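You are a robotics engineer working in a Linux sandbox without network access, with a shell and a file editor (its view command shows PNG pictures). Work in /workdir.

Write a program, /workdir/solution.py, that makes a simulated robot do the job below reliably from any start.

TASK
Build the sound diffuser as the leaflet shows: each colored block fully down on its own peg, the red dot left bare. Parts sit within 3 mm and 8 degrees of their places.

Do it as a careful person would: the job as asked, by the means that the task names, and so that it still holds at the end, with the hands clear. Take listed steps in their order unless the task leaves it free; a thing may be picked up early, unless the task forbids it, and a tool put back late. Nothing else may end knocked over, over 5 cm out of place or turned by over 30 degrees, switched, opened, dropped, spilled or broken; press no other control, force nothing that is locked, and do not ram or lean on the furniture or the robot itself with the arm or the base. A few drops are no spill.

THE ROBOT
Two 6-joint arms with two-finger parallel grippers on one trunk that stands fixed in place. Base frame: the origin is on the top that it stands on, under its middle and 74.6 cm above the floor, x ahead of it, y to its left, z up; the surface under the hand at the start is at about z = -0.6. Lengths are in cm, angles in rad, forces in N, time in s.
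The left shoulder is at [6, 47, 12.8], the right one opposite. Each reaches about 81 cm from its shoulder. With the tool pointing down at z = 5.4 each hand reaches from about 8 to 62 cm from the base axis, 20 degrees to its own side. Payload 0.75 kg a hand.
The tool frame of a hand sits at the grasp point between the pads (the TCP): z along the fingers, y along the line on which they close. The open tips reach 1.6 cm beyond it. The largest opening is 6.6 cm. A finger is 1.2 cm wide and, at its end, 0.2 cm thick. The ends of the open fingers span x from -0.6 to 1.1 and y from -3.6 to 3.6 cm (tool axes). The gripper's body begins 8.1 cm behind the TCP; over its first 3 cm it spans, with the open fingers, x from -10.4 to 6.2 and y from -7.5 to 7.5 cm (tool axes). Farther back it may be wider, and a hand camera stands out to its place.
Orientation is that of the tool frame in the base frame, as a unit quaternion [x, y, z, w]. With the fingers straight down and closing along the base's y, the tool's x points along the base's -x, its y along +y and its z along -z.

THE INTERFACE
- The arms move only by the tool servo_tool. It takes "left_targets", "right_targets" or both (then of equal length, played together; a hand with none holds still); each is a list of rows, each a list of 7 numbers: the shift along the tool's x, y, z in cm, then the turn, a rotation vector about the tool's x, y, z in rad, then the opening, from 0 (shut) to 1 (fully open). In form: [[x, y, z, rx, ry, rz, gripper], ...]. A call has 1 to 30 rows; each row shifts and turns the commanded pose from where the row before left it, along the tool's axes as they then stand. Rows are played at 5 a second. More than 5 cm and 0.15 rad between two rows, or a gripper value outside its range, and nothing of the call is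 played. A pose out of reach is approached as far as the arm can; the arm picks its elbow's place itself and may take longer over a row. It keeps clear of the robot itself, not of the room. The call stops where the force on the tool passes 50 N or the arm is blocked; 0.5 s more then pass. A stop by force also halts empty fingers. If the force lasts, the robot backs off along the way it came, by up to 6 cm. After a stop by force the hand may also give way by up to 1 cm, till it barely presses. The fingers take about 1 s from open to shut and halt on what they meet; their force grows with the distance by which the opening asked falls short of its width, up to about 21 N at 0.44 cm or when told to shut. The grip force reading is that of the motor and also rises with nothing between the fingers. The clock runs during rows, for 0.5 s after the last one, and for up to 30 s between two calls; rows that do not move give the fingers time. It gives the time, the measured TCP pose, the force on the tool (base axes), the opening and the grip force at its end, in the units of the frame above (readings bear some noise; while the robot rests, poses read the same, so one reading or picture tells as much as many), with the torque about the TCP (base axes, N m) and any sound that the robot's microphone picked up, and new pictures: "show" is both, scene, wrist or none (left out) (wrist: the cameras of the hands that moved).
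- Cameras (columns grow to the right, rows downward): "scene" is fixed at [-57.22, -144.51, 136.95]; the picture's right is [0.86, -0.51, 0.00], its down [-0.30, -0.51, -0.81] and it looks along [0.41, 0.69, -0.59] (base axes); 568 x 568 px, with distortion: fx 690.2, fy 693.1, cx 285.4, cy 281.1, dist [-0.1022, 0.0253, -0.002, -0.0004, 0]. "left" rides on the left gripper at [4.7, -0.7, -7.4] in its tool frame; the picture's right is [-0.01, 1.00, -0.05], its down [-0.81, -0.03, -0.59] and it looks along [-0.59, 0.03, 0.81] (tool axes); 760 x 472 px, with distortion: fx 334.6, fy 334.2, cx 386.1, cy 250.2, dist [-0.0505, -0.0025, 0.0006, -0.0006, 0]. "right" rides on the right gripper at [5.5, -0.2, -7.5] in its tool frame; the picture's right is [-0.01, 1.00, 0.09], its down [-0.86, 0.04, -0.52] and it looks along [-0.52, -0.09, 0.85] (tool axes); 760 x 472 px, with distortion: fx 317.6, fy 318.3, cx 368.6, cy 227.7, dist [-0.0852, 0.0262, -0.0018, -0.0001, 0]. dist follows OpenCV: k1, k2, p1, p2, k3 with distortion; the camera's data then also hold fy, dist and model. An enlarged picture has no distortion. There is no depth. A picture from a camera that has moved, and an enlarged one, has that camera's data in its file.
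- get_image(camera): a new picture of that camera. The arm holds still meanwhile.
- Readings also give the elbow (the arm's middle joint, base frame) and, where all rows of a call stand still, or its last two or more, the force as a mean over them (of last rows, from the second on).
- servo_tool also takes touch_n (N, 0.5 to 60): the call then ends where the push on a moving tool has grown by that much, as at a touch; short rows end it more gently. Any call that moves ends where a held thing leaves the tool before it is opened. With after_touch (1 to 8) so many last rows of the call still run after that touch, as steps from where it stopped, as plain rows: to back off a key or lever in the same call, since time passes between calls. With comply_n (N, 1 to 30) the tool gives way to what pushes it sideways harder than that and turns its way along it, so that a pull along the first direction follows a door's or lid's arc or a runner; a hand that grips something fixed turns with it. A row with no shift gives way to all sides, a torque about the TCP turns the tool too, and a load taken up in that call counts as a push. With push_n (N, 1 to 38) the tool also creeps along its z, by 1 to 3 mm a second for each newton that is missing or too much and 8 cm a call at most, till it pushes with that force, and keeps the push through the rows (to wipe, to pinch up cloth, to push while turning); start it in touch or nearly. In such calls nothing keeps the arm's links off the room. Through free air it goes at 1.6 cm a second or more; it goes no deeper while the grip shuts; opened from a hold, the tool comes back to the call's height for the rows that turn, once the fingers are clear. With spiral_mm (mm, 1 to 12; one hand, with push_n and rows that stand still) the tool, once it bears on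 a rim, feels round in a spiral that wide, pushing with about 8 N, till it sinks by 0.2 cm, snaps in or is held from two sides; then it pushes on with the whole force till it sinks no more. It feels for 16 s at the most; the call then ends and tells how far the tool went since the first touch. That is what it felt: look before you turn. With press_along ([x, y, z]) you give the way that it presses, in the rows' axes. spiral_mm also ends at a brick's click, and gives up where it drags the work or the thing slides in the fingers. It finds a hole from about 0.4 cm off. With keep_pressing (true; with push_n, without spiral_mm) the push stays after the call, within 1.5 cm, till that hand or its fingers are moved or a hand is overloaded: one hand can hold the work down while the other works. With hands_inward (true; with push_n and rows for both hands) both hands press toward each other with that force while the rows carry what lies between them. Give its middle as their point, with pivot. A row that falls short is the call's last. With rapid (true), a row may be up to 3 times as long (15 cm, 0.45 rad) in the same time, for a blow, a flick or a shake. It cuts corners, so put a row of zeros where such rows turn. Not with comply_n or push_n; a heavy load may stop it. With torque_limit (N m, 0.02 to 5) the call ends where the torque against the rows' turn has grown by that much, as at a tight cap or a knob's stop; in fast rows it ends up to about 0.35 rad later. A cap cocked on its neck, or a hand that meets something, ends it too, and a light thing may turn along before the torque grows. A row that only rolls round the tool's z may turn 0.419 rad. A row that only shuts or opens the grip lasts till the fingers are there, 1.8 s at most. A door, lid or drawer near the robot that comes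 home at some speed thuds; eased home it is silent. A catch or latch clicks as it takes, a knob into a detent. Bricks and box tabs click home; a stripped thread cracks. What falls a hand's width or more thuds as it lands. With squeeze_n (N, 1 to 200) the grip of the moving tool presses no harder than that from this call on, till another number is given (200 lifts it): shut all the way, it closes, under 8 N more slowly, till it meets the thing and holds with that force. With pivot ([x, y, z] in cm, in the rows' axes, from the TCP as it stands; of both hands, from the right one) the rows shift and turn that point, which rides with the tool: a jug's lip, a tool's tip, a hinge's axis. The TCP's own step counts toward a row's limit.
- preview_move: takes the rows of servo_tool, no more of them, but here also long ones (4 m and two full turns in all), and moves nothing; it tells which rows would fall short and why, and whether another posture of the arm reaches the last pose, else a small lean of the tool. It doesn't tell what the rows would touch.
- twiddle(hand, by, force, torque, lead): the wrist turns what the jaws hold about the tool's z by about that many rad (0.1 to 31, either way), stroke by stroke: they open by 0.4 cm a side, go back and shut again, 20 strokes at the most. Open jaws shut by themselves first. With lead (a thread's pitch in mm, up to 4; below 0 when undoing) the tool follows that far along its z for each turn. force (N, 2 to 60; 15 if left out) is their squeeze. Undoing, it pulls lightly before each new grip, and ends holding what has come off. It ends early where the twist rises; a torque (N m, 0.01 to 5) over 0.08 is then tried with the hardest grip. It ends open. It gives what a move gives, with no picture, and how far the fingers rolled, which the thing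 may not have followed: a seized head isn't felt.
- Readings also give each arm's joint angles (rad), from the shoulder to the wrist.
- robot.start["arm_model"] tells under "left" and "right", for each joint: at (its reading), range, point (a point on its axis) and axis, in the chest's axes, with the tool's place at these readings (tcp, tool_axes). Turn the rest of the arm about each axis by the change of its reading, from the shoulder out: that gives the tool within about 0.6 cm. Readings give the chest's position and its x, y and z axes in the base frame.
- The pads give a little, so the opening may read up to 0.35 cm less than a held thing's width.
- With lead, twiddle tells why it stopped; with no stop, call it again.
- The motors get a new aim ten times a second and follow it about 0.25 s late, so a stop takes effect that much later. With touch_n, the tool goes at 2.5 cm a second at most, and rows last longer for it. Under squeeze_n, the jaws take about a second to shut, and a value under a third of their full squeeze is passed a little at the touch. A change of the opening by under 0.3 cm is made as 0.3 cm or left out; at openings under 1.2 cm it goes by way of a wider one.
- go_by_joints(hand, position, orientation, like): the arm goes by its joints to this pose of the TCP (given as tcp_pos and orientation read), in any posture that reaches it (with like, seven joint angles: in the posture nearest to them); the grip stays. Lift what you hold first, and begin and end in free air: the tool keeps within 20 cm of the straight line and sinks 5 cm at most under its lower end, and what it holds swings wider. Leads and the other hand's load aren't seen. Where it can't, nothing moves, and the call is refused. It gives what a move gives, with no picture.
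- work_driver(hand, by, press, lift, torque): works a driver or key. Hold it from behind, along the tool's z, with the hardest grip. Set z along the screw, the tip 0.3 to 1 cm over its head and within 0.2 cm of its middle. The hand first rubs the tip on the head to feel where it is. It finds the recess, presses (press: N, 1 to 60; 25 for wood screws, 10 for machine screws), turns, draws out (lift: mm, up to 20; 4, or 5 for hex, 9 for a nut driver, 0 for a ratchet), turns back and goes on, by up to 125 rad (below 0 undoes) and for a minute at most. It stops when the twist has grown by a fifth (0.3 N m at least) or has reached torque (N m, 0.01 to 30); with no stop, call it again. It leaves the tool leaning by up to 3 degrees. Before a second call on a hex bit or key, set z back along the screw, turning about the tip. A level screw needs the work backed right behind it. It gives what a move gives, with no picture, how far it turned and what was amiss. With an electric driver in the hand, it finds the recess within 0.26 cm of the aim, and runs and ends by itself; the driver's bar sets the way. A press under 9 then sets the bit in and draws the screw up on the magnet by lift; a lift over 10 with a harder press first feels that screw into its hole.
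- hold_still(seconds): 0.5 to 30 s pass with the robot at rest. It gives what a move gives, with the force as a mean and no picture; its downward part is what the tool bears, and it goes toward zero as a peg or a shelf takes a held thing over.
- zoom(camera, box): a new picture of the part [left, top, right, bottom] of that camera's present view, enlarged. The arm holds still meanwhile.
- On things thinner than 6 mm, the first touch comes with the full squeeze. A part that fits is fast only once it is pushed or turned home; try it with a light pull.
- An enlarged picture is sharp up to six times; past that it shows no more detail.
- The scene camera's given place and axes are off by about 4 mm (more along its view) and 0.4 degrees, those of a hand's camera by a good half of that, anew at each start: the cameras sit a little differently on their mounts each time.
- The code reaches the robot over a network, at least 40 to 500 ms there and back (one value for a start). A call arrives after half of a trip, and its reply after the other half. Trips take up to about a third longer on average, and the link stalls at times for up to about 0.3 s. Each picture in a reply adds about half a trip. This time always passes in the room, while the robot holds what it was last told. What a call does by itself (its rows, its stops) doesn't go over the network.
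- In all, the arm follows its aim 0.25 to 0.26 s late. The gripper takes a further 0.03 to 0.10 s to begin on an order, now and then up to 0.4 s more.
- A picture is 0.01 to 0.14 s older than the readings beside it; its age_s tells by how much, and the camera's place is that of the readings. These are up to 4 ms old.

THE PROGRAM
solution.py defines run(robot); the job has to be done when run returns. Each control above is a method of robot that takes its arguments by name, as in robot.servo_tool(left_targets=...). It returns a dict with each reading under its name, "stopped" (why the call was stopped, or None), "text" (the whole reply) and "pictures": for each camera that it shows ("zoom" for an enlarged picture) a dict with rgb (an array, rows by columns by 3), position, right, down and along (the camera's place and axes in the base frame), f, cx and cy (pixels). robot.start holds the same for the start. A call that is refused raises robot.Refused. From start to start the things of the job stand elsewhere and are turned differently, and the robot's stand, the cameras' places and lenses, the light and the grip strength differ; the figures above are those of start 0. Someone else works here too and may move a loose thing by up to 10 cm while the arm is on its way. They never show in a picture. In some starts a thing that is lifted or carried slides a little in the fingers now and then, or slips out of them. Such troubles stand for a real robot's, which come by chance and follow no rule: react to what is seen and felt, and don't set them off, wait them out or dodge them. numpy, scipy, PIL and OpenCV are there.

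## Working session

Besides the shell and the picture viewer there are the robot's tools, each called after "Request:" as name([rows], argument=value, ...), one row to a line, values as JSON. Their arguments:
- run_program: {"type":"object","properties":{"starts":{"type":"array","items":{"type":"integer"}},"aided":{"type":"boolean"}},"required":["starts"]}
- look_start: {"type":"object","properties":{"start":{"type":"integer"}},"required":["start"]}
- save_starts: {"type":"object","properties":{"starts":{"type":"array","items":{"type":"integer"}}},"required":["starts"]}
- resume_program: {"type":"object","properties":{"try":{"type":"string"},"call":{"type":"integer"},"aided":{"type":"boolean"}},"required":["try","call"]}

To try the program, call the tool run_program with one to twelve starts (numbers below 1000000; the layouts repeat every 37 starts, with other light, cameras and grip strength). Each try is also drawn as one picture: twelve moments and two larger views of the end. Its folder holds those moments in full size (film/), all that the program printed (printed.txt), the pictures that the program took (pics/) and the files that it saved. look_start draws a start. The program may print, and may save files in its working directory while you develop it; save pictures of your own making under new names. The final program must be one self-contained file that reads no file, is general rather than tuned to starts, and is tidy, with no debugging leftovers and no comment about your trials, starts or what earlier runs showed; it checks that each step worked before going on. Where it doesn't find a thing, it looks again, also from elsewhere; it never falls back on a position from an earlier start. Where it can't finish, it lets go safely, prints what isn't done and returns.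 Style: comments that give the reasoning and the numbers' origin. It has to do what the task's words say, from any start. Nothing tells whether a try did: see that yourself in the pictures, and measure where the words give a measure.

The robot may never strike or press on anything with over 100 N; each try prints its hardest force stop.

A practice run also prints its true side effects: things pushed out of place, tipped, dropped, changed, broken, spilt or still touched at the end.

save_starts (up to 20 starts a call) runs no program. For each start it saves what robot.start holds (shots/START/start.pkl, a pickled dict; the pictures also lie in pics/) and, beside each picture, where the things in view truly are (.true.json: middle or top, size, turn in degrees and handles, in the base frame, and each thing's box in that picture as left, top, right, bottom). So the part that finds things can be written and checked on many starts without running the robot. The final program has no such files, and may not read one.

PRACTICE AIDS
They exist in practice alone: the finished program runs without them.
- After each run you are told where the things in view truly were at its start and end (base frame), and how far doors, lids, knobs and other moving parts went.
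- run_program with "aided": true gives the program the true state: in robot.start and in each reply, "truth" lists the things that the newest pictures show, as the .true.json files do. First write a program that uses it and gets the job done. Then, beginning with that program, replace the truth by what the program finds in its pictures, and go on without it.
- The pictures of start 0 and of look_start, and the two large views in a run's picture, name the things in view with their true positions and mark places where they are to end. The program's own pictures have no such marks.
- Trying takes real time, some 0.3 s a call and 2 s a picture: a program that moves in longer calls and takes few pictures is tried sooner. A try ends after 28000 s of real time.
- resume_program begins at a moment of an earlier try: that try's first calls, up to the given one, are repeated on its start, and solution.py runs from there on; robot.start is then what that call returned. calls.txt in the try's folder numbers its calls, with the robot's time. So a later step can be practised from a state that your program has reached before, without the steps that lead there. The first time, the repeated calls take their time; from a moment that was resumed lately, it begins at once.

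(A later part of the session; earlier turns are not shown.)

```bash
cd /workdir && cat src/40_find.py src/45_survey.py src/47_track.py
```

```text
# ---------------------------------------------------------------- finding things

def rate(view, shape, poses, scale, blur, covered=None):
    """How well a shape at each of many poses fits the picture's edges and colours (1 at best).

    Parts in the covered pixels, where other things may stand in front, earn a little whatever shows there.
    """
    covered = view.blind if covered is None else covered | view.blind
    points, runs, first, second = shape.sample(np.round(shape.lengths / 1.5).astype(int))
    ratings = []
    for some in np.array_split(poses, len(poses) * len(points) // 200000 + 1):
        turns, places = np.swapaxes(some[:, :3, :3], 1, 2), some[:, None, :3, 3]
        eyes = (view.camera[:3, 3] - places) @ some[:, :3, :3]
        shown, outline = facing(points * scale - eyes, first, second)
        weights = shown * 1.0 + outline
        pixels = view.project(points * scale @ turns + places)
        match = view.edge_match(pixels, view.project((points * scale + 0.05 * runs) @ turns + places) - pixels, blur)
        edges = (weights * np.where(covered[view.index(pixels)], 0.35, match)).sum(1) / (weights.sum(1) + 1e-9)
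        spots = shape.spot_places[:, 0] * scale
        weights = np.maximum((unit(eyes - spots) * shape.spot_places[:, 1]).sum(2), 0)
        at = view.index(view.project(spots @ turns + places))
        match = np.where(covered[at], 0.5, view.classes[(shape.spot_colours, *at)])
        ratings.append(0.6 * edges + 0.4 * (weights * match).sum(1) / (weights.sum(1) + 1e-9))
    return np.concatenate(ratings)


def poses_through(turns, anchor, places):
    """Poses with the given rotations that put the thing's point `anchor` at the given places."""
    poses = np.tile(np.eye(4), (len(turns), 1, 1))
    poses[:, :3, :3] = turns.as_matrix()
    poses[:, :3, 3] = places - turns.apply(anchor)
    return poses


def stepped(T, anchor, steps):
    """The pose T after each of many steps, which turn it about its point `anchor`."""
    turns = Rotation.from_rotvec(steps[:, 3:]) * Rotation.from_matrix(T[:3, :3])
    return poses_through(turns, anchor, apply(T, anchor) + steps[:, :3])


def best_pose(views, shape, guesses, scale, spread, anchor, covers=None, keep=3):
    """Refine the best few guesses by steps of that spread about the anchor. Returns rating and pose."""
    def merit(poses, blur):
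        return np.mean([rate(view, shape, poses, scale, blur, covered)
                        for view, covered in zip(views, covers or itertools.repeat(None))], axis=0)

    refined = []
    for guess in guesses[np.argsort(-merit(guesses, 4))[:keep]]:
        step = climb(lambda steps, blur: merit(stepped(guess, anchor, steps), blur),
                     np.diag(np.square(spread)), (4, 3, 2, 1.5), tries=60 * np.count_nonzero(spread))
        refined.append(stepped(guess, anchor, step[None])[0])
    ratings = merit(np.array(refined), 1.5)
    return ratings.max(), refined[ratings.argmax()]


def red_dots(view):
    """For each round red patch, the way from the camera to where a dot of the kit's size would look like it."""
    dots = []
    for pixels in blobs(view.classes[COLOURS.index("red")] & ~view.blind, 40):
        rays = view.rays(pixels)
        narrow, wide = 4 * np.sqrt(np.linalg.eigvalsh(np.cov(rays.T))[1:])   # a disc's diameter is 4 sigma
        filled = len(pixels) / (4 * np.pi * np.sqrt(np.linalg.det(np.cov(pixels.T))))
        if filled > 0.95 and narrow > 0.5 * wide and wide < 0.3:
            dots.append(unit(rays.mean(0)) * DOT / wide)
    return dots


def find_flat(view, kind, guesses, scale, anchor):
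    """The panel or its chart near the best of the guessed poses, free in all six axes. Returns merit and body."""
    rating, T = best_pose([view], SHAPES[kind], guesses, scale, (0.3, 0.3, 0.5, 0.06, 0.06, 0.04), anchor, keep=2)
    body = Body(kind, T)
    if rating < 0.5:
        return 0, body
    fit_body(view, body, [body], scale, (5, 5, 5, 0.3, 0.3, 0.3), (4, 3, 2, 2))
    count, share, coloured = evidence(view, body, [body], scale)
    return count * (share - 0.5) * (share > 0.65 and coloured > 0.8), body


def find_panel(view):
    """The panel, taken to be of the nominal size, in any turn about a red dot."""
    anchor, turns = cell_place(DOT_CELL, SLAB), Rotation.from_euler("z", np.linspace(0, 2 * np.pi, 720)[:, None])
    stretch, origin = np.random.default_rng(0).normal(1, 0.05, (len(turns), 1)), view.camera[:3, 3]
    found = [find_flat(view, "panel", poses_through(turns, anchor, origin + way * stretch), 1, anchor)
             for way in red_dots(view) if abs((origin + way)[2] - SLAB) < 9]
    return max(found, key=lambda item: item[0], default=(0, None))


def find_chart(view, table):
    """The chart, tried with each of its squares on each teal patch. The leaflet stands facing the robot."""
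    random, count, guesses = np.random.default_rng(0), 40 * len(CELLS), []
    for pixels in blobs(view.classes[COLOURS.index("teal")] & ~view.blind, 40):
        turns = Rotation.from_euler("ZXZ", random.normal((-np.pi / 2, LEAFLET_LEAN, 0), (0.08, 0.03, 0.01), (count, 3)))
        squares = np.array([cell_place(cell) for cell in CELLS] * 40) * CHART_SCALE
        heights = table + (squares[:, 1] - SHEET[0, 1] * CHART_SCALE) * np.sin(LEAFLET_LEAN)
        places = view.at_height(pixels.mean(0), heights + random.normal(0, 1.5, count))
        side = np.sqrt(len(pixels)) / view.focal[0] * (places.mean(0) - view.camera[:3, 3]) @ view.camera[:3, 2]
        if 0.5 < side / (BLOCK * CHART_SCALE) < 1.6 and 40 < places[:, 0].mean() < 90:
            guesses.append(poses_through(turns, squares, places))
    return find_flat(view, "chart", np.vstack(guesses), CHART_SCALE, np.zeros(3)) if guesses else (0, None)


def chart_shades(view, chart):
    """Log colours of the chart's squares against the paper round it, which is lit otherwise than the table."""
    def shades(points):
        return view.image[view.index(view.project(apply(chart.T, np.array(points) * CHART_SCALE)))]

    paper = np.median(shades([spot[0] for spot in chart.shape.spots if spot[2] == "pale"]), axis=0)
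    patch = np.array([(x, y, 0) for x, y in itertools.product((-0.5, 0, 0.5), repeat=2)])
    return np.log(np.median(shades([cell_place(cell) + patch for cell in CELLS]), axis=1).reshape(4, 4, 3) / paper + 0.04)


def read_leaflet(views, table):
    """The colour for each peg and the box that the leaflet fills, or None if the chart wasn't seen clearly."""
    found = sorted(((*find_chart(view, table), view) for view in views), key=lambda item: -item[0])
    found = [(view, chart) for merit, chart, view in found[:5] if merit > max(35, 0.7 * found[0][0])]
    if not found:
        return None
    shades = np.median([chart_shades(view, chart) for view, chart in found], axis=0)
    # The drawing is turned till its reddest corner lies where the panel has the dot.
    shades = max((np.rot90(shades, quarter) for quarter in range(4)), key=lambda logs: logs[DOT_CELL] @ (1, -2, 1))
    plan, rest = {}, PEG_CELLS
    # Teal is the least red, of the others cream is the brightest in blue, and orange is brighter than brown.
    for colour, trait in (("teal", (-1, 1, 0)), ("cream", (0, 0, 1)), ("orange", (1, 0, 0))):
        rest, count = sorted(rest, key=lambda cell: -shades[cell] @ trait), COUNT[colour]
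        if (shades[rest[count - 1]] - shades[rest[count]]) @ trait < 0.15:
            return None
        plan, rest = plan | dict.fromkeys(rest[:count], colour), rest[count:]
    # One picture leaves the sheet's distance open; it follows from its lower edge standing on the table.
    view, chart = found[0]
    origin, foot = view.camera[:3, 3], apply(chart.T, (0, SHEET[0, 1] * CHART_SCALE, 0))
    stretch = (table - origin[2]) / (foot - origin)[2]
    middle = origin + (apply(chart.T, SHEET.mean(0) * CHART_SCALE) - origin) * stretch
    box = pose(chart.T[:3, :3], middle), np.ptp(SHEET, axis=0) / 2 * CHART_SCALE * stretch
    return plan | dict.fromkeys(rest, "brown"), box


def block_guesses(world, view, colour, seeds, lying):
    """Poses of a block on the table that put the middle of one of its upper edges on a seed pixel's edge."""
    width, height = BLOCK * world.scale, (BLOCK if lying else HEIGHT[colour]) * world.scale
    pixels, angles = np.argwhere(seeds)[::2, ::-1], view.edge_angles[seeds][::2]
    places = view.at_height(pixels, world.table + height)
    runs = unit(view.at_height(pixels + np.c_[np.cos(angles), np.sin(angles)], world.table + height) - places)
    places, runs = np.vstack([places, places]), np.vstack([runs, -runs])
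    middles = places + np.cross(UP, runs) * width / 2 - UP * height / 2
    near = within_reach(middles) & (norm(middles[:, :2] - view.camera[:2, 3], axis=1) < 40)
    if not near.any():
        return np.zeros((0, 4, 4))
    angles = np.c_[np.arctan2(runs[near, 1], runs[near, 0]), np.full(near.sum(), lying * np.pi / 2)]
    return poses_through(Rotation.from_euler("ZY", angles), SHAPES[colour].boxes[0, 0] * world.scale, middles[near])


def find_blocks(world, view, colour, lying=False):
    """Blocks of that colour in the picture that the world doesn't hold yet, as (merit, body), the best first."""
    shape, scale, found = SHAPES[colour], world.scale, []
    covered = grown(view.silhouette(world.blocks, scale), 2)
    seeds = view.edges & grown(~grown(~view.classes[COLOURS.index(colour)], 2), 5) & ~covered & ~view.blind
    if colour == "cream":        # the panel's wood may pass for cream
        seeds &= ~view.silhouette([world.panel], scale)
    guesses = block_guesses(world, view, colour, seeds, lying)
    ratings = rate(view, shape, guesses, scale, 2.5, covered) if len(guesses) else np.zeros(1)
    for _ in range(7):
        if ratings.max() < 0.62:
            break
        guess = guesses[ratings.argmax()]
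        ratings[norm(guesses[:, :3, 3] - guess[:3, 3], axis=1) < 2.5] = 0
        rating, T = best_pose([view], shape, guess[None], scale, (0.15, 0.15, 0, 0, 0, 0.06), np.zeros(3), [covered])
        body, screens = Body(colour, T, "askew" if lying else "loose"), world.bodies() + [other for _, other in found]
        fit_body(view, body, screens, scale, SLACK["loose"] * (5, 5, 1, 1, 1, 5), (3, 2, 2))
        count, share, coloured = evidence(view, body, screens, scale)
        if rating > 0.62 and count >= 14 and share > 0.65 and coloured > 0.7:
            found.append((rating, body))
    return sorted(found, key=lambda item: -item[0])


def within_reach(places):
    """The part of the table that the arms can work on: between and ahead of their stands."""
    return (places[..., 0] > -6) & (places[..., 0] < 74) & (abs(places[..., 1]) < 60)
# ---------------------------------------------------------------- mapping the table

CLUTTER_ORIGIN = np.array([0.0, -50.0, 1.0])
TABLE_GUESS = -0.45    # the robot stands up to 1 cm above the work; refined with the kit's size


def found_world(views):
    """A world with the panel alone, and the views that show it, with their poses set by it."""
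    sightings = []
    for view in views:
        view.tool = view.reading
        merit, panel = find_panel(view)
        if merit > 30:
            sightings.append((view, inverse(view.camera) @ panel.T, panel.T))
    # The leaflet pictures the panel too; the real one is that on which most views agree.
    sightings = max(([other for other in sightings if norm(difference(other[2], T) * (1, 1, 1, 15, 15, 15)) < 8]
                     for _, _, T in sightings), key=len, default=[])
    if not sightings:
        return None, []
    world, T = World(), sightings[0][2]
    world.panel = Body("panel", pose(yaw_of(T) * UP, (*T[:2, 3], TABLE_GUESS)))
    world.scale = np.median([(view.camera[2, 3] - TABLE_GUESS) / inverse(seen)[2, 3] for view, seen, _ in sightings])
    for view, seen, _ in sightings:
        view.tool = world.panel.T @ inverse(view.eye.mount @ pose(seen[:3, :3], seen[:3, 3] * world.scale))
    return world, [view for view, _, _ in sightings]


def refit(world, views):
    """Fit everything to all the views at once, and let the eyes learn their pose errors afresh from that."""
    for view in views:
        view.eye.forget()
    for eye, fitted in adjust(world, views, (4, 3, 3, 2), surveying=True).items():
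        eye.learn(*fitted)


def support(world, views, block):
    """Edge points by which the views speak for a block, less those by which they speak against it."""
    votes = []
    for view in views:
        count, share, coloured = evidence(view, block, world.bodies(), world.scale)
        votes.append(count * ((share - 0.5) if not coloured < 0.6 else -0.5))
    return sum(votes)


def add_blocks(world, view, views):
    """Add the blocks newly found in one view, unless the other views deny them."""
    for colour in reversed(HEIGHT):
        for _, block in find_blocks(world, view, colour):
            if has_room(world, block) and support(world, views, block) > 5:
                world.blocks.append(block)


def has_room(world, block):
    middle = block.middle(world.scale)
    beside = abs(apply(inverse(world.panel.T), middle)[:2]).max() > (PANEL / 2 + 1.5) * world.scale
    return beside and all(norm((middle - other.middle(world.scale))[:2]) > 0.9 * BLOCK * world.scale
                          for other in world.blocks if other is not block and other.state != "held")


def map_table(views):
    """The world that the views show (None without a panel), and the views that could be tied to it."""
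    world, placed = found_world(views)
    if not placed:
        return None, []
    refit(world, placed)
    for view in placed:
        add_blocks(world, view, placed)
    refit(world, placed)
    # Each further view is tied to what is known by then, the one that shows most of it first.
    waiting = [view for view in views if view not in placed]
    while waiting:
        view = max(waiting, key=lambda v: len(visible_edges(v, world.bodies(), [], world.scale, spacing=12)[0]))
        waiting.remove(view)
        if locate(world, view):
            placed.append(view)
            add_blocks(world, view, placed)
    refit(world, placed)
    world.blocks = [block for block in world.blocks if support(world, placed, block) > 8]
    for view in placed:
        if any(world.missing(colour) > 0 for colour in COUNT):
            add_blocks(world, view, placed)
    world.blocks.sort(key=lambda block: -support(world, placed, block))
    world.blocks = [block for colour in COUNT for block in [b for b in world.blocks if b.kind == colour][:COUNT[colour]]]
    refit(world, placed)
    return world, placed


def agreement(world, view):
    """How many of the known things' edge points a view should show, and the share that it does."""
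    bodies = [body for body in world.bodies() if body.state != "held"]
    _, _, pixels, tangents = visible_edges(view, bodies, world.bodies(), world.scale)
    return len(pixels), (view.edge_match(pixels, tangents, 1.5) > 0.5).sum() / max(len(pixels), 1)


def locate(world, view):
    """Find the pose that a view was taken from by the known things in it. Returns whether they fitted."""
    view.eye.move_on(view.reading)
    places, trials = [body.T for body in world.bodies()], []

    def restore(tool, poses):
        view.tool = tool
        for body, T in zip(world.bodies(), poses):
            body.T = T

    for doubt in (1.2, 2, 3):
        align(world, view, doubt)
        fitted = adjust(world, [view], (4, 3, 2))[view.eye]
        count, share = agreement(world, view)
        trials.append((share * (count >= 25), view.tool, [body.T for body in world.bodies()], fitted))
        restore(view.eye.true_pose(view.reading), places)
        if share > 0.75 or count < 25:
            break
    share, tool, poses, fitted = max(trials, key=lambda trial: trial[0])
    if share > 0.55:
        restore(tool, poses)
        view.eye.learn(*fitted)
    return share > 0.55


def map_clutter(world, views):
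    """On a 1 cm grid, the distance to things that are not of the kit: places that hardly any view sees through."""
    grid = np.moveaxis(np.indices((72, 108, 14)), 0, -1) + CLUTTER_ORIGIN
    points = grid.reshape(-1, 3)
    taken, free = np.zeros((2, len(points)))
    for view in views:
        kit = view.silhouette(world.bodies(), world.scale)
        known = grown(kit, 4) | view.blind
        # White things have the table's colour, but their edges give them away; the gaps between are closed.
        strange = (view.edges | ~view.classes[COLOURS.index("pale")]) & ~known
        strange = ~grown(~grown(strange, 15), 14) & ~known
        clear = ~strange & ~grown(known, 5) | kit & ~view.classes[COLOURS.index("pale")]
        shown, at = unhidden(view, points, world.blocks, world.scale), view.index(view.project(points))
        taken, free = taken + (shown & strange[at]), free + (shown & clear[at])
    solid = ((taken >= 2) & (taken > 4 * free)).reshape(grid.shape[:3])
    # Higher up, too few views overlap to clear the air: there only what goes on from below counts.
    solid[..., 7:] = np.cumprod(solid[..., 7:], axis=2)
    solid = np.cumsum(solid[..., ::-1], axis=2)[..., ::-1] > 0
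    # What is lower than 4 cm or narrower than 2 cm is a shadow. Things of known shape need no such rough outline.
    solid &= solid[..., 3:4] & (box_distance(grid, *world.fixtures[0]) > 6)
    for body in world.bodies():
        solid &= box_distance(grid[..., :1, :], *body.box(world.scale)) > 1
    solid = ndimage.binary_opening(solid, np.ones((2, 2, 1)))
    return ndimage.distance_transform_edt(~np.pad(solid, ((0, 0), (0, 0), (0, 5))))
# ---------------------------------------------------------------- keeping track

def fit_hold(view, kind, hold, scale):
    """The pose, in tool axes, of the block in the fingers. It can slide and swing only in the plane of their pads."""
    def fitted(T):
        body = Body(kind, T)
        fit_body(view, body, [], scale, (0.2, 0.1, 0.2, 0.015, 0.04, 0.03), (6, 4, 3, 2))
        return evidence(view, body, [], scale)[1], body.T

    tool, view.tool = view.tool, np.eye(4)
    share, hold = fitted(hold)
    if share < 0.85:
        spread, anchor = np.array([0.5, 0, 0.5, 0, 0.15, 0]), apply(inverse(hold), PADS)
        guesses = stepped(hold, anchor, np.random.default_rng(0).normal(0, spread, (1500, 6)))
        slid = fitted(best_pose([view], SHAPES[kind], guesses, scale, spread / 3, anchor)[1])
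        hold = slid[1] if slid[0] > share + 0.08 else hold
    view.tool = tool
    return hold


def standing_proud(world, view, block):
    """How high above its seat a block on a peg stands, or None if the view doesn't show it there."""
    seat, fits = world.seat(block.cell, block.T), []
    for rise in (0, 0.35, 0.7, 1.05):
        body = Body(block.kind, shift(z=rise) @ seat)
        fit_body(view, body, world.bodies(), world.scale, (0.1, 0.1, 0.3, 0.01, 0.01, 0.03), (5, 3, 2, 2))
        fits.append((evidence(view, body, world.bodies(), world.scale)[1], body.T[2, 3] - seat[2, 3]))
    share, rise = max(fits)
    return rise if share > 0.45 else None


def denied(world, view, body):
    """Whether the view shows enough of the body's place to tell that it isn't there."""
    count, share, coloured = evidence(view, body, world.bodies(), world.scale)
    return count >= 20 and (share < 0.35 or coloured < 0.4)


def revise(world, views):
    """Bring the world into line with fresh views. Returns whether all of the kit is accounted for."""
    world.blocks = [block for block in world.blocks if block.state in ("held", "seated") or support(world, views, block) > -3]
    for view in views:
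        add_blocks(world, view, views)
    return not any(world.missing(colour) for colour in COUNT)
```

```bash
cd /workdir && cat src/50_arm.py src/55_room.py
```

```text
# ---------------------------------------------------------------- the arms

class Linkage:
    """Closed-form kinematics of one arm, with the lengths and ranges of its arm_model.

    Joints: waist azimuth, upper arm from the vertical, elbow bend, forearm roll, wrist bend, tool roll.
    """

    def __init__(self, model, chest):
        point, at = np.array(model["point"]), model["at"]
        self.shoulder = point[1] + chest
        upper, fore = point[3] - point[1], point[5] - point[3]
        self.upper, self.fore, self.hand = norm(upper), norm(fore), norm(model["tcp"] - point[5])
        # The upper arm is cranked, so its line is offset against the shoulder and elbow readings.
        crank = at[3] - np.arccos(unit(upper) @ unit(fore))
        self.limits = np.array(model["range"])[[0, 1, 3, 4, 5, 6]] + np.c_[[0, crank, -crank, 0, 0, 0]]
        # A straight elbow or wrist is singular; stay on the bent side of both.
        self.limits[[2, 4], 0] = 0.15

    def joints(self, T):
        """Joint angles for one tool pose or a stack of them (a straight elbow if out of reach)."""
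        wrist = T[..., :3, 3] - self.hand * T[..., :3, 2] - self.shoulder
        span, a, b = norm(wrist, axis=-1), self.upper, self.fore
        waist = np.arctan2(wrist[..., 1], wrist[..., 0])
        elbow = np.arccos(np.clip((span ** 2 - a * a - b * b) / (2 * a * b), -1, 1))
        upper = np.arccos(wrist[..., 2] / span) - np.arctan2(b * np.sin(elbow), a + b * np.cos(elbow))
        forearm = Rotation.from_euler("ZY", np.stack([waist, upper + elbow], -1)).as_matrix()
        M = np.swapaxes(forearm, -1, -2) @ T[..., :3, :3]
        return np.stack([waist, upper, elbow, np.arctan2(M[..., 1, 2], M[..., 0, 2]),
                         np.arccos(np.clip(M[..., 2, 2], -1, 1)), np.arctan2(M[..., 2, 1], -M[..., 2, 0])], -1)

    def _frames(self, q):
        steps = [pose(q[0] * UP, self.shoulder), pose((0, q[1], 0)), pose((0, q[2], 0), self.upper * UP),
                 pose(q[3] * UP, self.fore * UP), pose((0, q[4], 0)), pose(q[5] * UP, self.hand * UP)]
        return np.array(list(itertools.accumulate(steps, np.matmul)))

    def tool(self, q):
        return self._frames(q)[-1]

    def axes(self, q):
        """Each joint's axis, and a point on it."""
        frames = self._frames(q)
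        return frames[np.arange(6), :3, [2, 1, 1, 2, 1, 2]], frames[:, :3, 3]

    def spine(self, T):
        """Points along the forearm and the outer half of the upper arm, for a stack of tool poses."""
        waist, upper = self.joints(T)[:, :2].T
        elbow = self.shoulder + self.upper * np.c_[np.sin(upper) * np.cos(waist), np.sin(upper) * np.sin(waist), np.cos(upper)]
        wrist = T[:, :3, 3] - self.hand * T[:, :3, 2]
        return np.hstack([np.linspace(wrist, elbow, 10, axis=1), np.linspace(elbow, self.shoulder, 9, axis=1)[:, 1:5]])

    def margin(self, T, offsets=0.0):
        """Angle by which the joint nearest to a limit stays inside it."""
        q = wrap(self.joints(T) - offsets)
        return np.minimum(q - self.limits[:, 0], self.limits[:, 1] - q).min(-1)


class Drive:
    """Moves one arm along tool poses as the motors read them, making up for joint friction.

    A joint sticks until its command leads it by a dead band, so whenever a joint has to reverse,
    its command is first thrown across that band.
    """

    STIFFNESS = np.array([45, 240, 210, 60, 32, 10]) * 100   # N cm/rad: the motors' torque against their lag

    def __init__(self, robot, side):
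        self.robot, self.side = robot, side
        self.linkage = Linkage(robot.start["arm_model"][side], robot.start["chest position"])
        self.band = np.array([3.0, 11.0, 6.0, 1.5, 3.0, 2.0]) * 1e-3   # rad; first guess, refined in _learn
        self.heading = np.zeros(6)                                    # way each joint was last driven
        self.grip = 1.0
        self._read(robot.start)
        self.command = self.reading

    def _read(self, reply):
        self.reply = reply
        self.reading = pose(Rotation.from_quat(reply[self.side + "_orientation"]).as_matrix(),
                            reply[self.side + "_tcp_pos"])
        self.width = reply[self.side + "_grip_width"]

    def lead(self):
        return wrap(self.linkage.joints(self.command) - self.linkage.joints(self.reading))

    def _learn(self, lead, heading):
        """A short free move that reversed a joint has measured that joint's dead band."""
        flipped = self.heading * heading < 0
        seen = np.clip((self.lead() - lead) * self.heading / 2, 0, 0.025)
        self.band[flipped] += 0.25 * (0.9 * seen - self.band)[flipped]

    def _send(self, commands, rest):
        """Play one command a row, then rest for some rows. Returns why the robot stopped early, or None."""
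        rows = []
        for command in commands:
            step = difference(command, self.command)
            parts = int(max(norm(step[:3]) / 4.9, norm(step[3:]) / 0.145)) + 1   # a row's limits
            for _ in range(parts):
                rows.append([*(step.reshape(2, 3) @ self.command[:3, :3] / parts).ravel().tolist(), self.grip])
                self.command = moved(self.command, step / parts)
        rows += [[0.0] * 6 + [self.grip]] * rest
        for i in range(0, len(rows), 30):
            self._read(self.robot.servo_tool(**{self.side + "_targets": rows[i:i + 30]}))
            if self.reply["stopped"]:
                # The robot did not play all that was asked: its command now lies about where the tool is.
                self.command, self.heading = self.reading, np.zeros(6)
                return self.reply["stopped"]
        return None

    def set_opening(self, opening):
        grip = float(np.clip(opening / FULL_OPENING, 0, 1))
        if grip != self.grip:
            self.grip = grip
            self._send([], 2)

    def follow(self, path, rest=1):
        lead, heading, first = self.lead(), self.heading.copy(), self.linkage.joints(self.reading)
        extreme, commands = first.copy(), []
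        for q in self.linkage.joints(np.array(path)):
            # Reversals under 0.4 mrad (0.2 mm at arm's length) are not worth a throw.
            going = (abs(q - extreme) > 4e-4) | ((q - extreme) * self.heading > 0)
            self.heading[going], extreme[going] = np.sign(q - extreme)[going], q[going]
            commands.append(self.linkage.tool(q + lead + self.band * (self.heading - heading)))
        stopped = self._send(commands, rest)
        missed = norm(difference(path[-1], self.reading)[:3])
        short = abs(extreme - first).max() < 0.25
        # Over a long way the arm's sag changes too. Any greater miss means that something is in the way.
        if not stopped and missed > (0.8 if short else 2.5):
            self.relax(lead)
            return "the arm was held up"
        if not stopped and short and missed < 0.3:
            self._learn(lead, heading)
        return stopped

    def _give(self):
        """How far each joint yields for each newton with which the finger tips press down."""
        axes, origins = self.linkage.axes(self.linkage.joints(self.reading))
        return -np.cross(axes, apply(self.reading, PADS) - origins)[:, 2] / self.STIFFNESS

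    def bear_down(self, line, force):
        """Press harder by that force, and steer back onto the vertical through the pose `line`.

        Each joint is given its own share of the load. A command that merely lies lower would make
        the soft arm stretch out and drag the panel along.
        """
        here = shift(z=self.reading[2, 3] - line[2, 3]) @ line
        aim = self.linkage.joints(moved(self.reading, 0.6 * difference(here, self.reading)))
        return self._send([self.linkage.tool(aim + self.lead() + force * self._give())], 0)

    def pressing(self, free_lead):
        """The downward force, reckoned from how much more the commands lead than they did in free air."""
        weighted = self._give() * self.STIFFNESS
        return (self.lead() - free_lead) @ weighted / (self._give() @ weighted)

    def relax(self, free_lead):
        """Take the load off, by bringing the command back to where the tool is."""
        q = self.linkage.joints(self.reading)
        self._send([self.linkage.tool(q + lead) for lead in np.linspace(self.lead(), free_lead, 4)[1:]], 0)


def easing(rows):
    """Fractions of the way, row by row, for a move that would take `rows` rows at its top speed."""
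    n = int(np.ceil(rows + min(3 * rows, 2) + 1e-9))
    speed = np.minimum(np.minimum(np.arange(n) + 1.5, np.arange(n, 0, -1) - 0.4) / 2.5, 1)
    return np.cumsum(speed) / speed.sum()


def straight(A, B, speed=10.0):
    """Poses along the straight line from A to B; speed in cm/s at five rows a second."""
    step = difference(B, A)
    return [moved(A, f * step) for f in easing(max(norm(step[:3]) * 5 / speed, norm(step[3:]) / 0.12))]


def swing(linkage, A, B, turning=(0, 1), speed=17.0):
    """Poses from A to B round the shoulder. The tool turns on the given part of the way, within its joint's range."""
    def polar(T):
        q, out = linkage.joints(T), T[:3, 3] - linkage.shoulder
        azimuth = np.arctan2(out[1], out[0])
        return np.r_[azimuth, norm(out[:2]), out[2], T[:3, 2] @ pose(azimuth * UP)[:3, :3], q[5]]

    def at(v):
        z = unit(v[3:6])
        y = unit(np.cross(z, [-1, 0, 0]))
        T = pose(v[0] * UP, linkage.shoulder) @ pose(np.c_[np.cross(y, z), y, z], (v[1], 0, v[2]))
        return T @ pose((v[6] - linkage.joints(T)[5]) * UP)

    a, b = polar(A), polar(B)
    turn = abs(b[6] - a[6]) + abs(b[0] - a[0]) / 2 + norm(b[3:6] - a[3:6])
    rows = max(norm(B[:3, 3] - A[:3, 3]) * 5 / speed, turn / 0.12 / np.ptp(turning))
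    return [at(a + np.repeat([f, np.interp(f, turning, (0, 1))], (3, 4)) * (b - a)) for f in easing(rows)]
# ---------------------------------------------------------------- keeping clear

# The camera post between the arms: its foot, and its tube, which leans back.
POST = [(shift(z=3), np.array([5.0, 5.0, 5.0])), (shift(z=7) @ pose((0, -0.235, 0)) @ shift(z=25), np.array([2.5, 2.5, 25]))]
# The gripper's rail, both camera brackets and the motor, as boxes (lowest and highest corner) in tool axes.
HAND_BOXES = [((-3, -7.5, -10.1), (3.5, 7.5, -7.2)), ((3.5, -2.5, -10), (7.2, 2.5, -6.3)),
              ((-10.8, -2.4, -14), (-3, 2.4, -9.5)), ((-3.2, -3.2, -20), (3.2, 3.2, -12))]
LINK_RADIUS = 4.0
FINGER_GAP = 1.3       # the jaws open this much wider than a block


def box_points(low, high, spacing=1.8):
    """Points on a box's faces, nearer together than half the width of the thinnest thing around."""
    axes = [np.linspace(a, b, int(np.ceil((b - a) / spacing)) + 1) for a, b in zip(low, high)]
    points = np.array(list(itertools.product(*axes)))
    return points[(np.isclose(points, low) | np.isclose(points, high)).any(1)]


HAND_BODY = np.vstack([box_points(*box) for box in HAND_BOXES])


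def hand_points(opening):
    """The hand's surface in tool axes. The fingers are wedges that widen from their tips at z = 1.6."""
    fingers = [(x, way * (opening / 2 + y), 1.6 - back) for back in (0, 0.6, 1.3, 2.1, 3.1, 4.3, 5.6, 7)
               for x in np.linspace(-0.1 - 0.35 * back, 0.9 + 0.34 * back, 2 + int(back / 2))
               for y in (0, 0.25 + min(0.39 * back, 2.4)) for way in (-1, 1)]
    return np.vstack([fingers, HAND_BODY])


def clearances(world, linkage, tools, points, ignore):
    """For each tool pose, the arm's least distance to the things of known shape, and to the roughly mapped clutter."""
    spine = linkage.spine(tools)
    places = np.hstack([points @ np.swapaxes(tools[:, :3, :3], 1, 2) + tools[:, None, :3, 3], spine])
    radii = np.r_[np.zeros(len(points)), np.full(spine.shape[1], LINK_RADIUS)]
    distance = np.minimum(places[..., 2] - world.table, 8)
    for T, half in world.fixtures + [body.box(world.scale) for body in world.bodies() if body not in ignore]:
        near = (abs(places - T[:3, 3]) < abs(T[:3, :3]) @ half + 6).all(2)
        distance[near] = np.minimum(distance[near], box_distance(places[near], T, half))
    cells = np.moveaxis(places - CLUTTER_ORIGIN, -1, 0)
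    clutter = ndimage.map_coordinates(world.clutter, cells, order=1, cval=8) - 0.5
    return (distance - radii).min(1), (clutter - radii).min(1)


def ascent(linkage, T, height):
    """Stops on the way from T up to a height: straight up as far as the arm gets, then drawn in or leant out."""
    rises = np.linspace(0, max(height - T[2, 3], 0), 25)
    reached = np.cumprod(linkage.margin(np.array([shift(z=rise) @ T for rise in rises])) > 0.03)
    stop, top = shift(z=rises[max(reached.sum() - 1, 0)]) @ T, shift(z=rises[-1]) @ T
    if reached.all():
        return [stop]
    out = unit((T[:3, 3] - linkage.shoulder) * (1, 1, 0))
    changes = sorted(itertools.product(np.arange(-4, 20, 2), np.arange(0, 0.9, 0.15)), key=lambda c: abs(c[0]) + 25 * c[1])
    tops = np.array([moved(top, np.r_[-pull * out, lean * np.cross(out, UP)]) for pull, lean in changes])
    return [stop, tops[np.minimum(linkage.margin(tops), 0.12).argmax()]]


class Mishap(Exception):
    """A step did not go as planned. The program looks at things again and goes on."""


class Arm:
    """An arm with its camera and the block it holds. Its methods take true tool poses."""

    def __init__(self, robot, side):
        self.drive = Drive(robot, side)
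        self.eye, self.linkage = Eye(self.drive, robot.start["pictures"][side]), self.drive.linkage
        self.load, self.hold = None, None          # the block in the fingers, and its pose in tool axes
        # Ahead of its own shoulder, the hand is out of the other arm's reach and above everything.
        self.rest = pose(DOWNWARD, (30, 1.1 * self.linkage.shoulder[1], 28))

    @property
    def tool(self):
        return self.eye.true_pose(self.drive.reading)

    def play(self, readings):
        stopped = self.drive.follow(readings)
        if stopped:
            raise Mishap(stopped)

    def go(self, T, speed=8.0):
        self.play(straight(self.drive.reading, self.eye.reading_for(T), speed))

    def settle(self, T, speed=8.0):
        """Go to a pose in free air, and correct what friction and sag leave over."""
        for _ in range(3):
            off = difference(T, self.tool)
            if norm(off[:2]) < 0.06 and abs(off[2]) < 0.15 and norm(off[3:]) < 0.008:
                break
            self.go(T, speed)

    def push_down(self, height):
        """Press straight down, harder step by step, till the tool is at that height and sinks no more."""
        drive = self.drive
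        line, free_lead = drive.reading, drive.lead()
        for _ in range(25):
            before = self.tool[2, 3] - height
            if drive.bear_down(line, 5 if before > 0.25 else 3):
                return
            left = self.tool[2, 3] - height
            # Below the mark the block is sliding in the fingers. A push fit takes 28 N at most.
            if left < -0.3 or (left < 0.1 and before - left < 0.04) or drive.pressing(free_lead) > 40:
                break
        drive.relax(free_lead)

    def routes(self, goal):
        """Ways up, across and down to a reading, the lowest first: all rows, and those that aren't vertical."""
        start = self.drive.reading
        lowest = max(start[2, 3], goal[2, 3])
        for height, turning in itertools.product(np.arange(lowest, max(lowest + 5, 31), 2), ((0, 1), (0.5, 1), (0, 0.5))):
            up, down = ascent(self.linkage, start, height), ascent(self.linkage, goal, height)[::-1]
            across = swing(self.linkage, up[-1], down[0], turning)
            across = (straight(*up) if len(up) > 1 else []) + across + (straight(*down) if len(down) > 1 else [])
            if self.linkage.margin(np.array(across)).min() > 0:
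                yield straight(start, up[0]) + across + straight(down[-1], goal), across

    def travel(self, world, T):
        """Go to a pose by the lowest way that leaves 1.5 cm to everything, or else by the clearest."""
        points, options = hand_points(self.drive.width), []
        if self.load:
            half = self.load.box(world.scale)[1]
            points = np.vstack([points, apply(self.hold, box_points(-half, half) + half * UP)])
        for rows, across in self.routes(self.eye.reading_for(T)):
            tools = [self.eye.true_pose(reading) for reading in across]
            tools += [moved(a, difference(b, a) / 2) for a, b in zip(tools, tools[1:])]
            known, clutter = clearances(world, self.linkage, np.array(tools), points, [self.load])
            if known.min() > 0.1:
                options.append((4 * max(1.5 - known.min(), 0) + np.maximum(1.5 - clutter, 0).mean(), rows))
                if options[-1][0] == 0:
                    break
        if not options:
            raise Mishap("no clear way")
        self.play(min(options, key=lambda option: option[0])[1])

    def viewpoint(self, target):
        """A pose high over the table, short of the leaflet, from which the camera has the target ahead of the fingers."""
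        foot = self.linkage.shoulder * (1, 1, 0)
        out = np.array([np.clip(target[0] - 3, 20, 38), target[1], 0]) - foot
        poses = []
        for height, roll in itertools.product((38, 34, 30), (0, 1.4, -1.4, 2.6, -2.6)):
            camera = foot + unit(out) * np.clip(norm(out) - 3, 22, 42) + height * UP
            z = unit(np.r_[target[:2], 0] - camera)
            y = unit(np.cross(out, z))
            # The part of the picture that the fingers leave free lies about 0.27 rad off the tool's axis.
            poses.append(pose(np.c_[np.cross(y, z), y, z], camera) @ pose(roll * UP) @ pose((0, 0.27, 0))
                         @ pose(at=-self.eye.mount[:3, 3]))
        return poses[np.minimum(self.linkage.margin(np.array(poses), self.eye.offsets), 0.1).argmax()]
```

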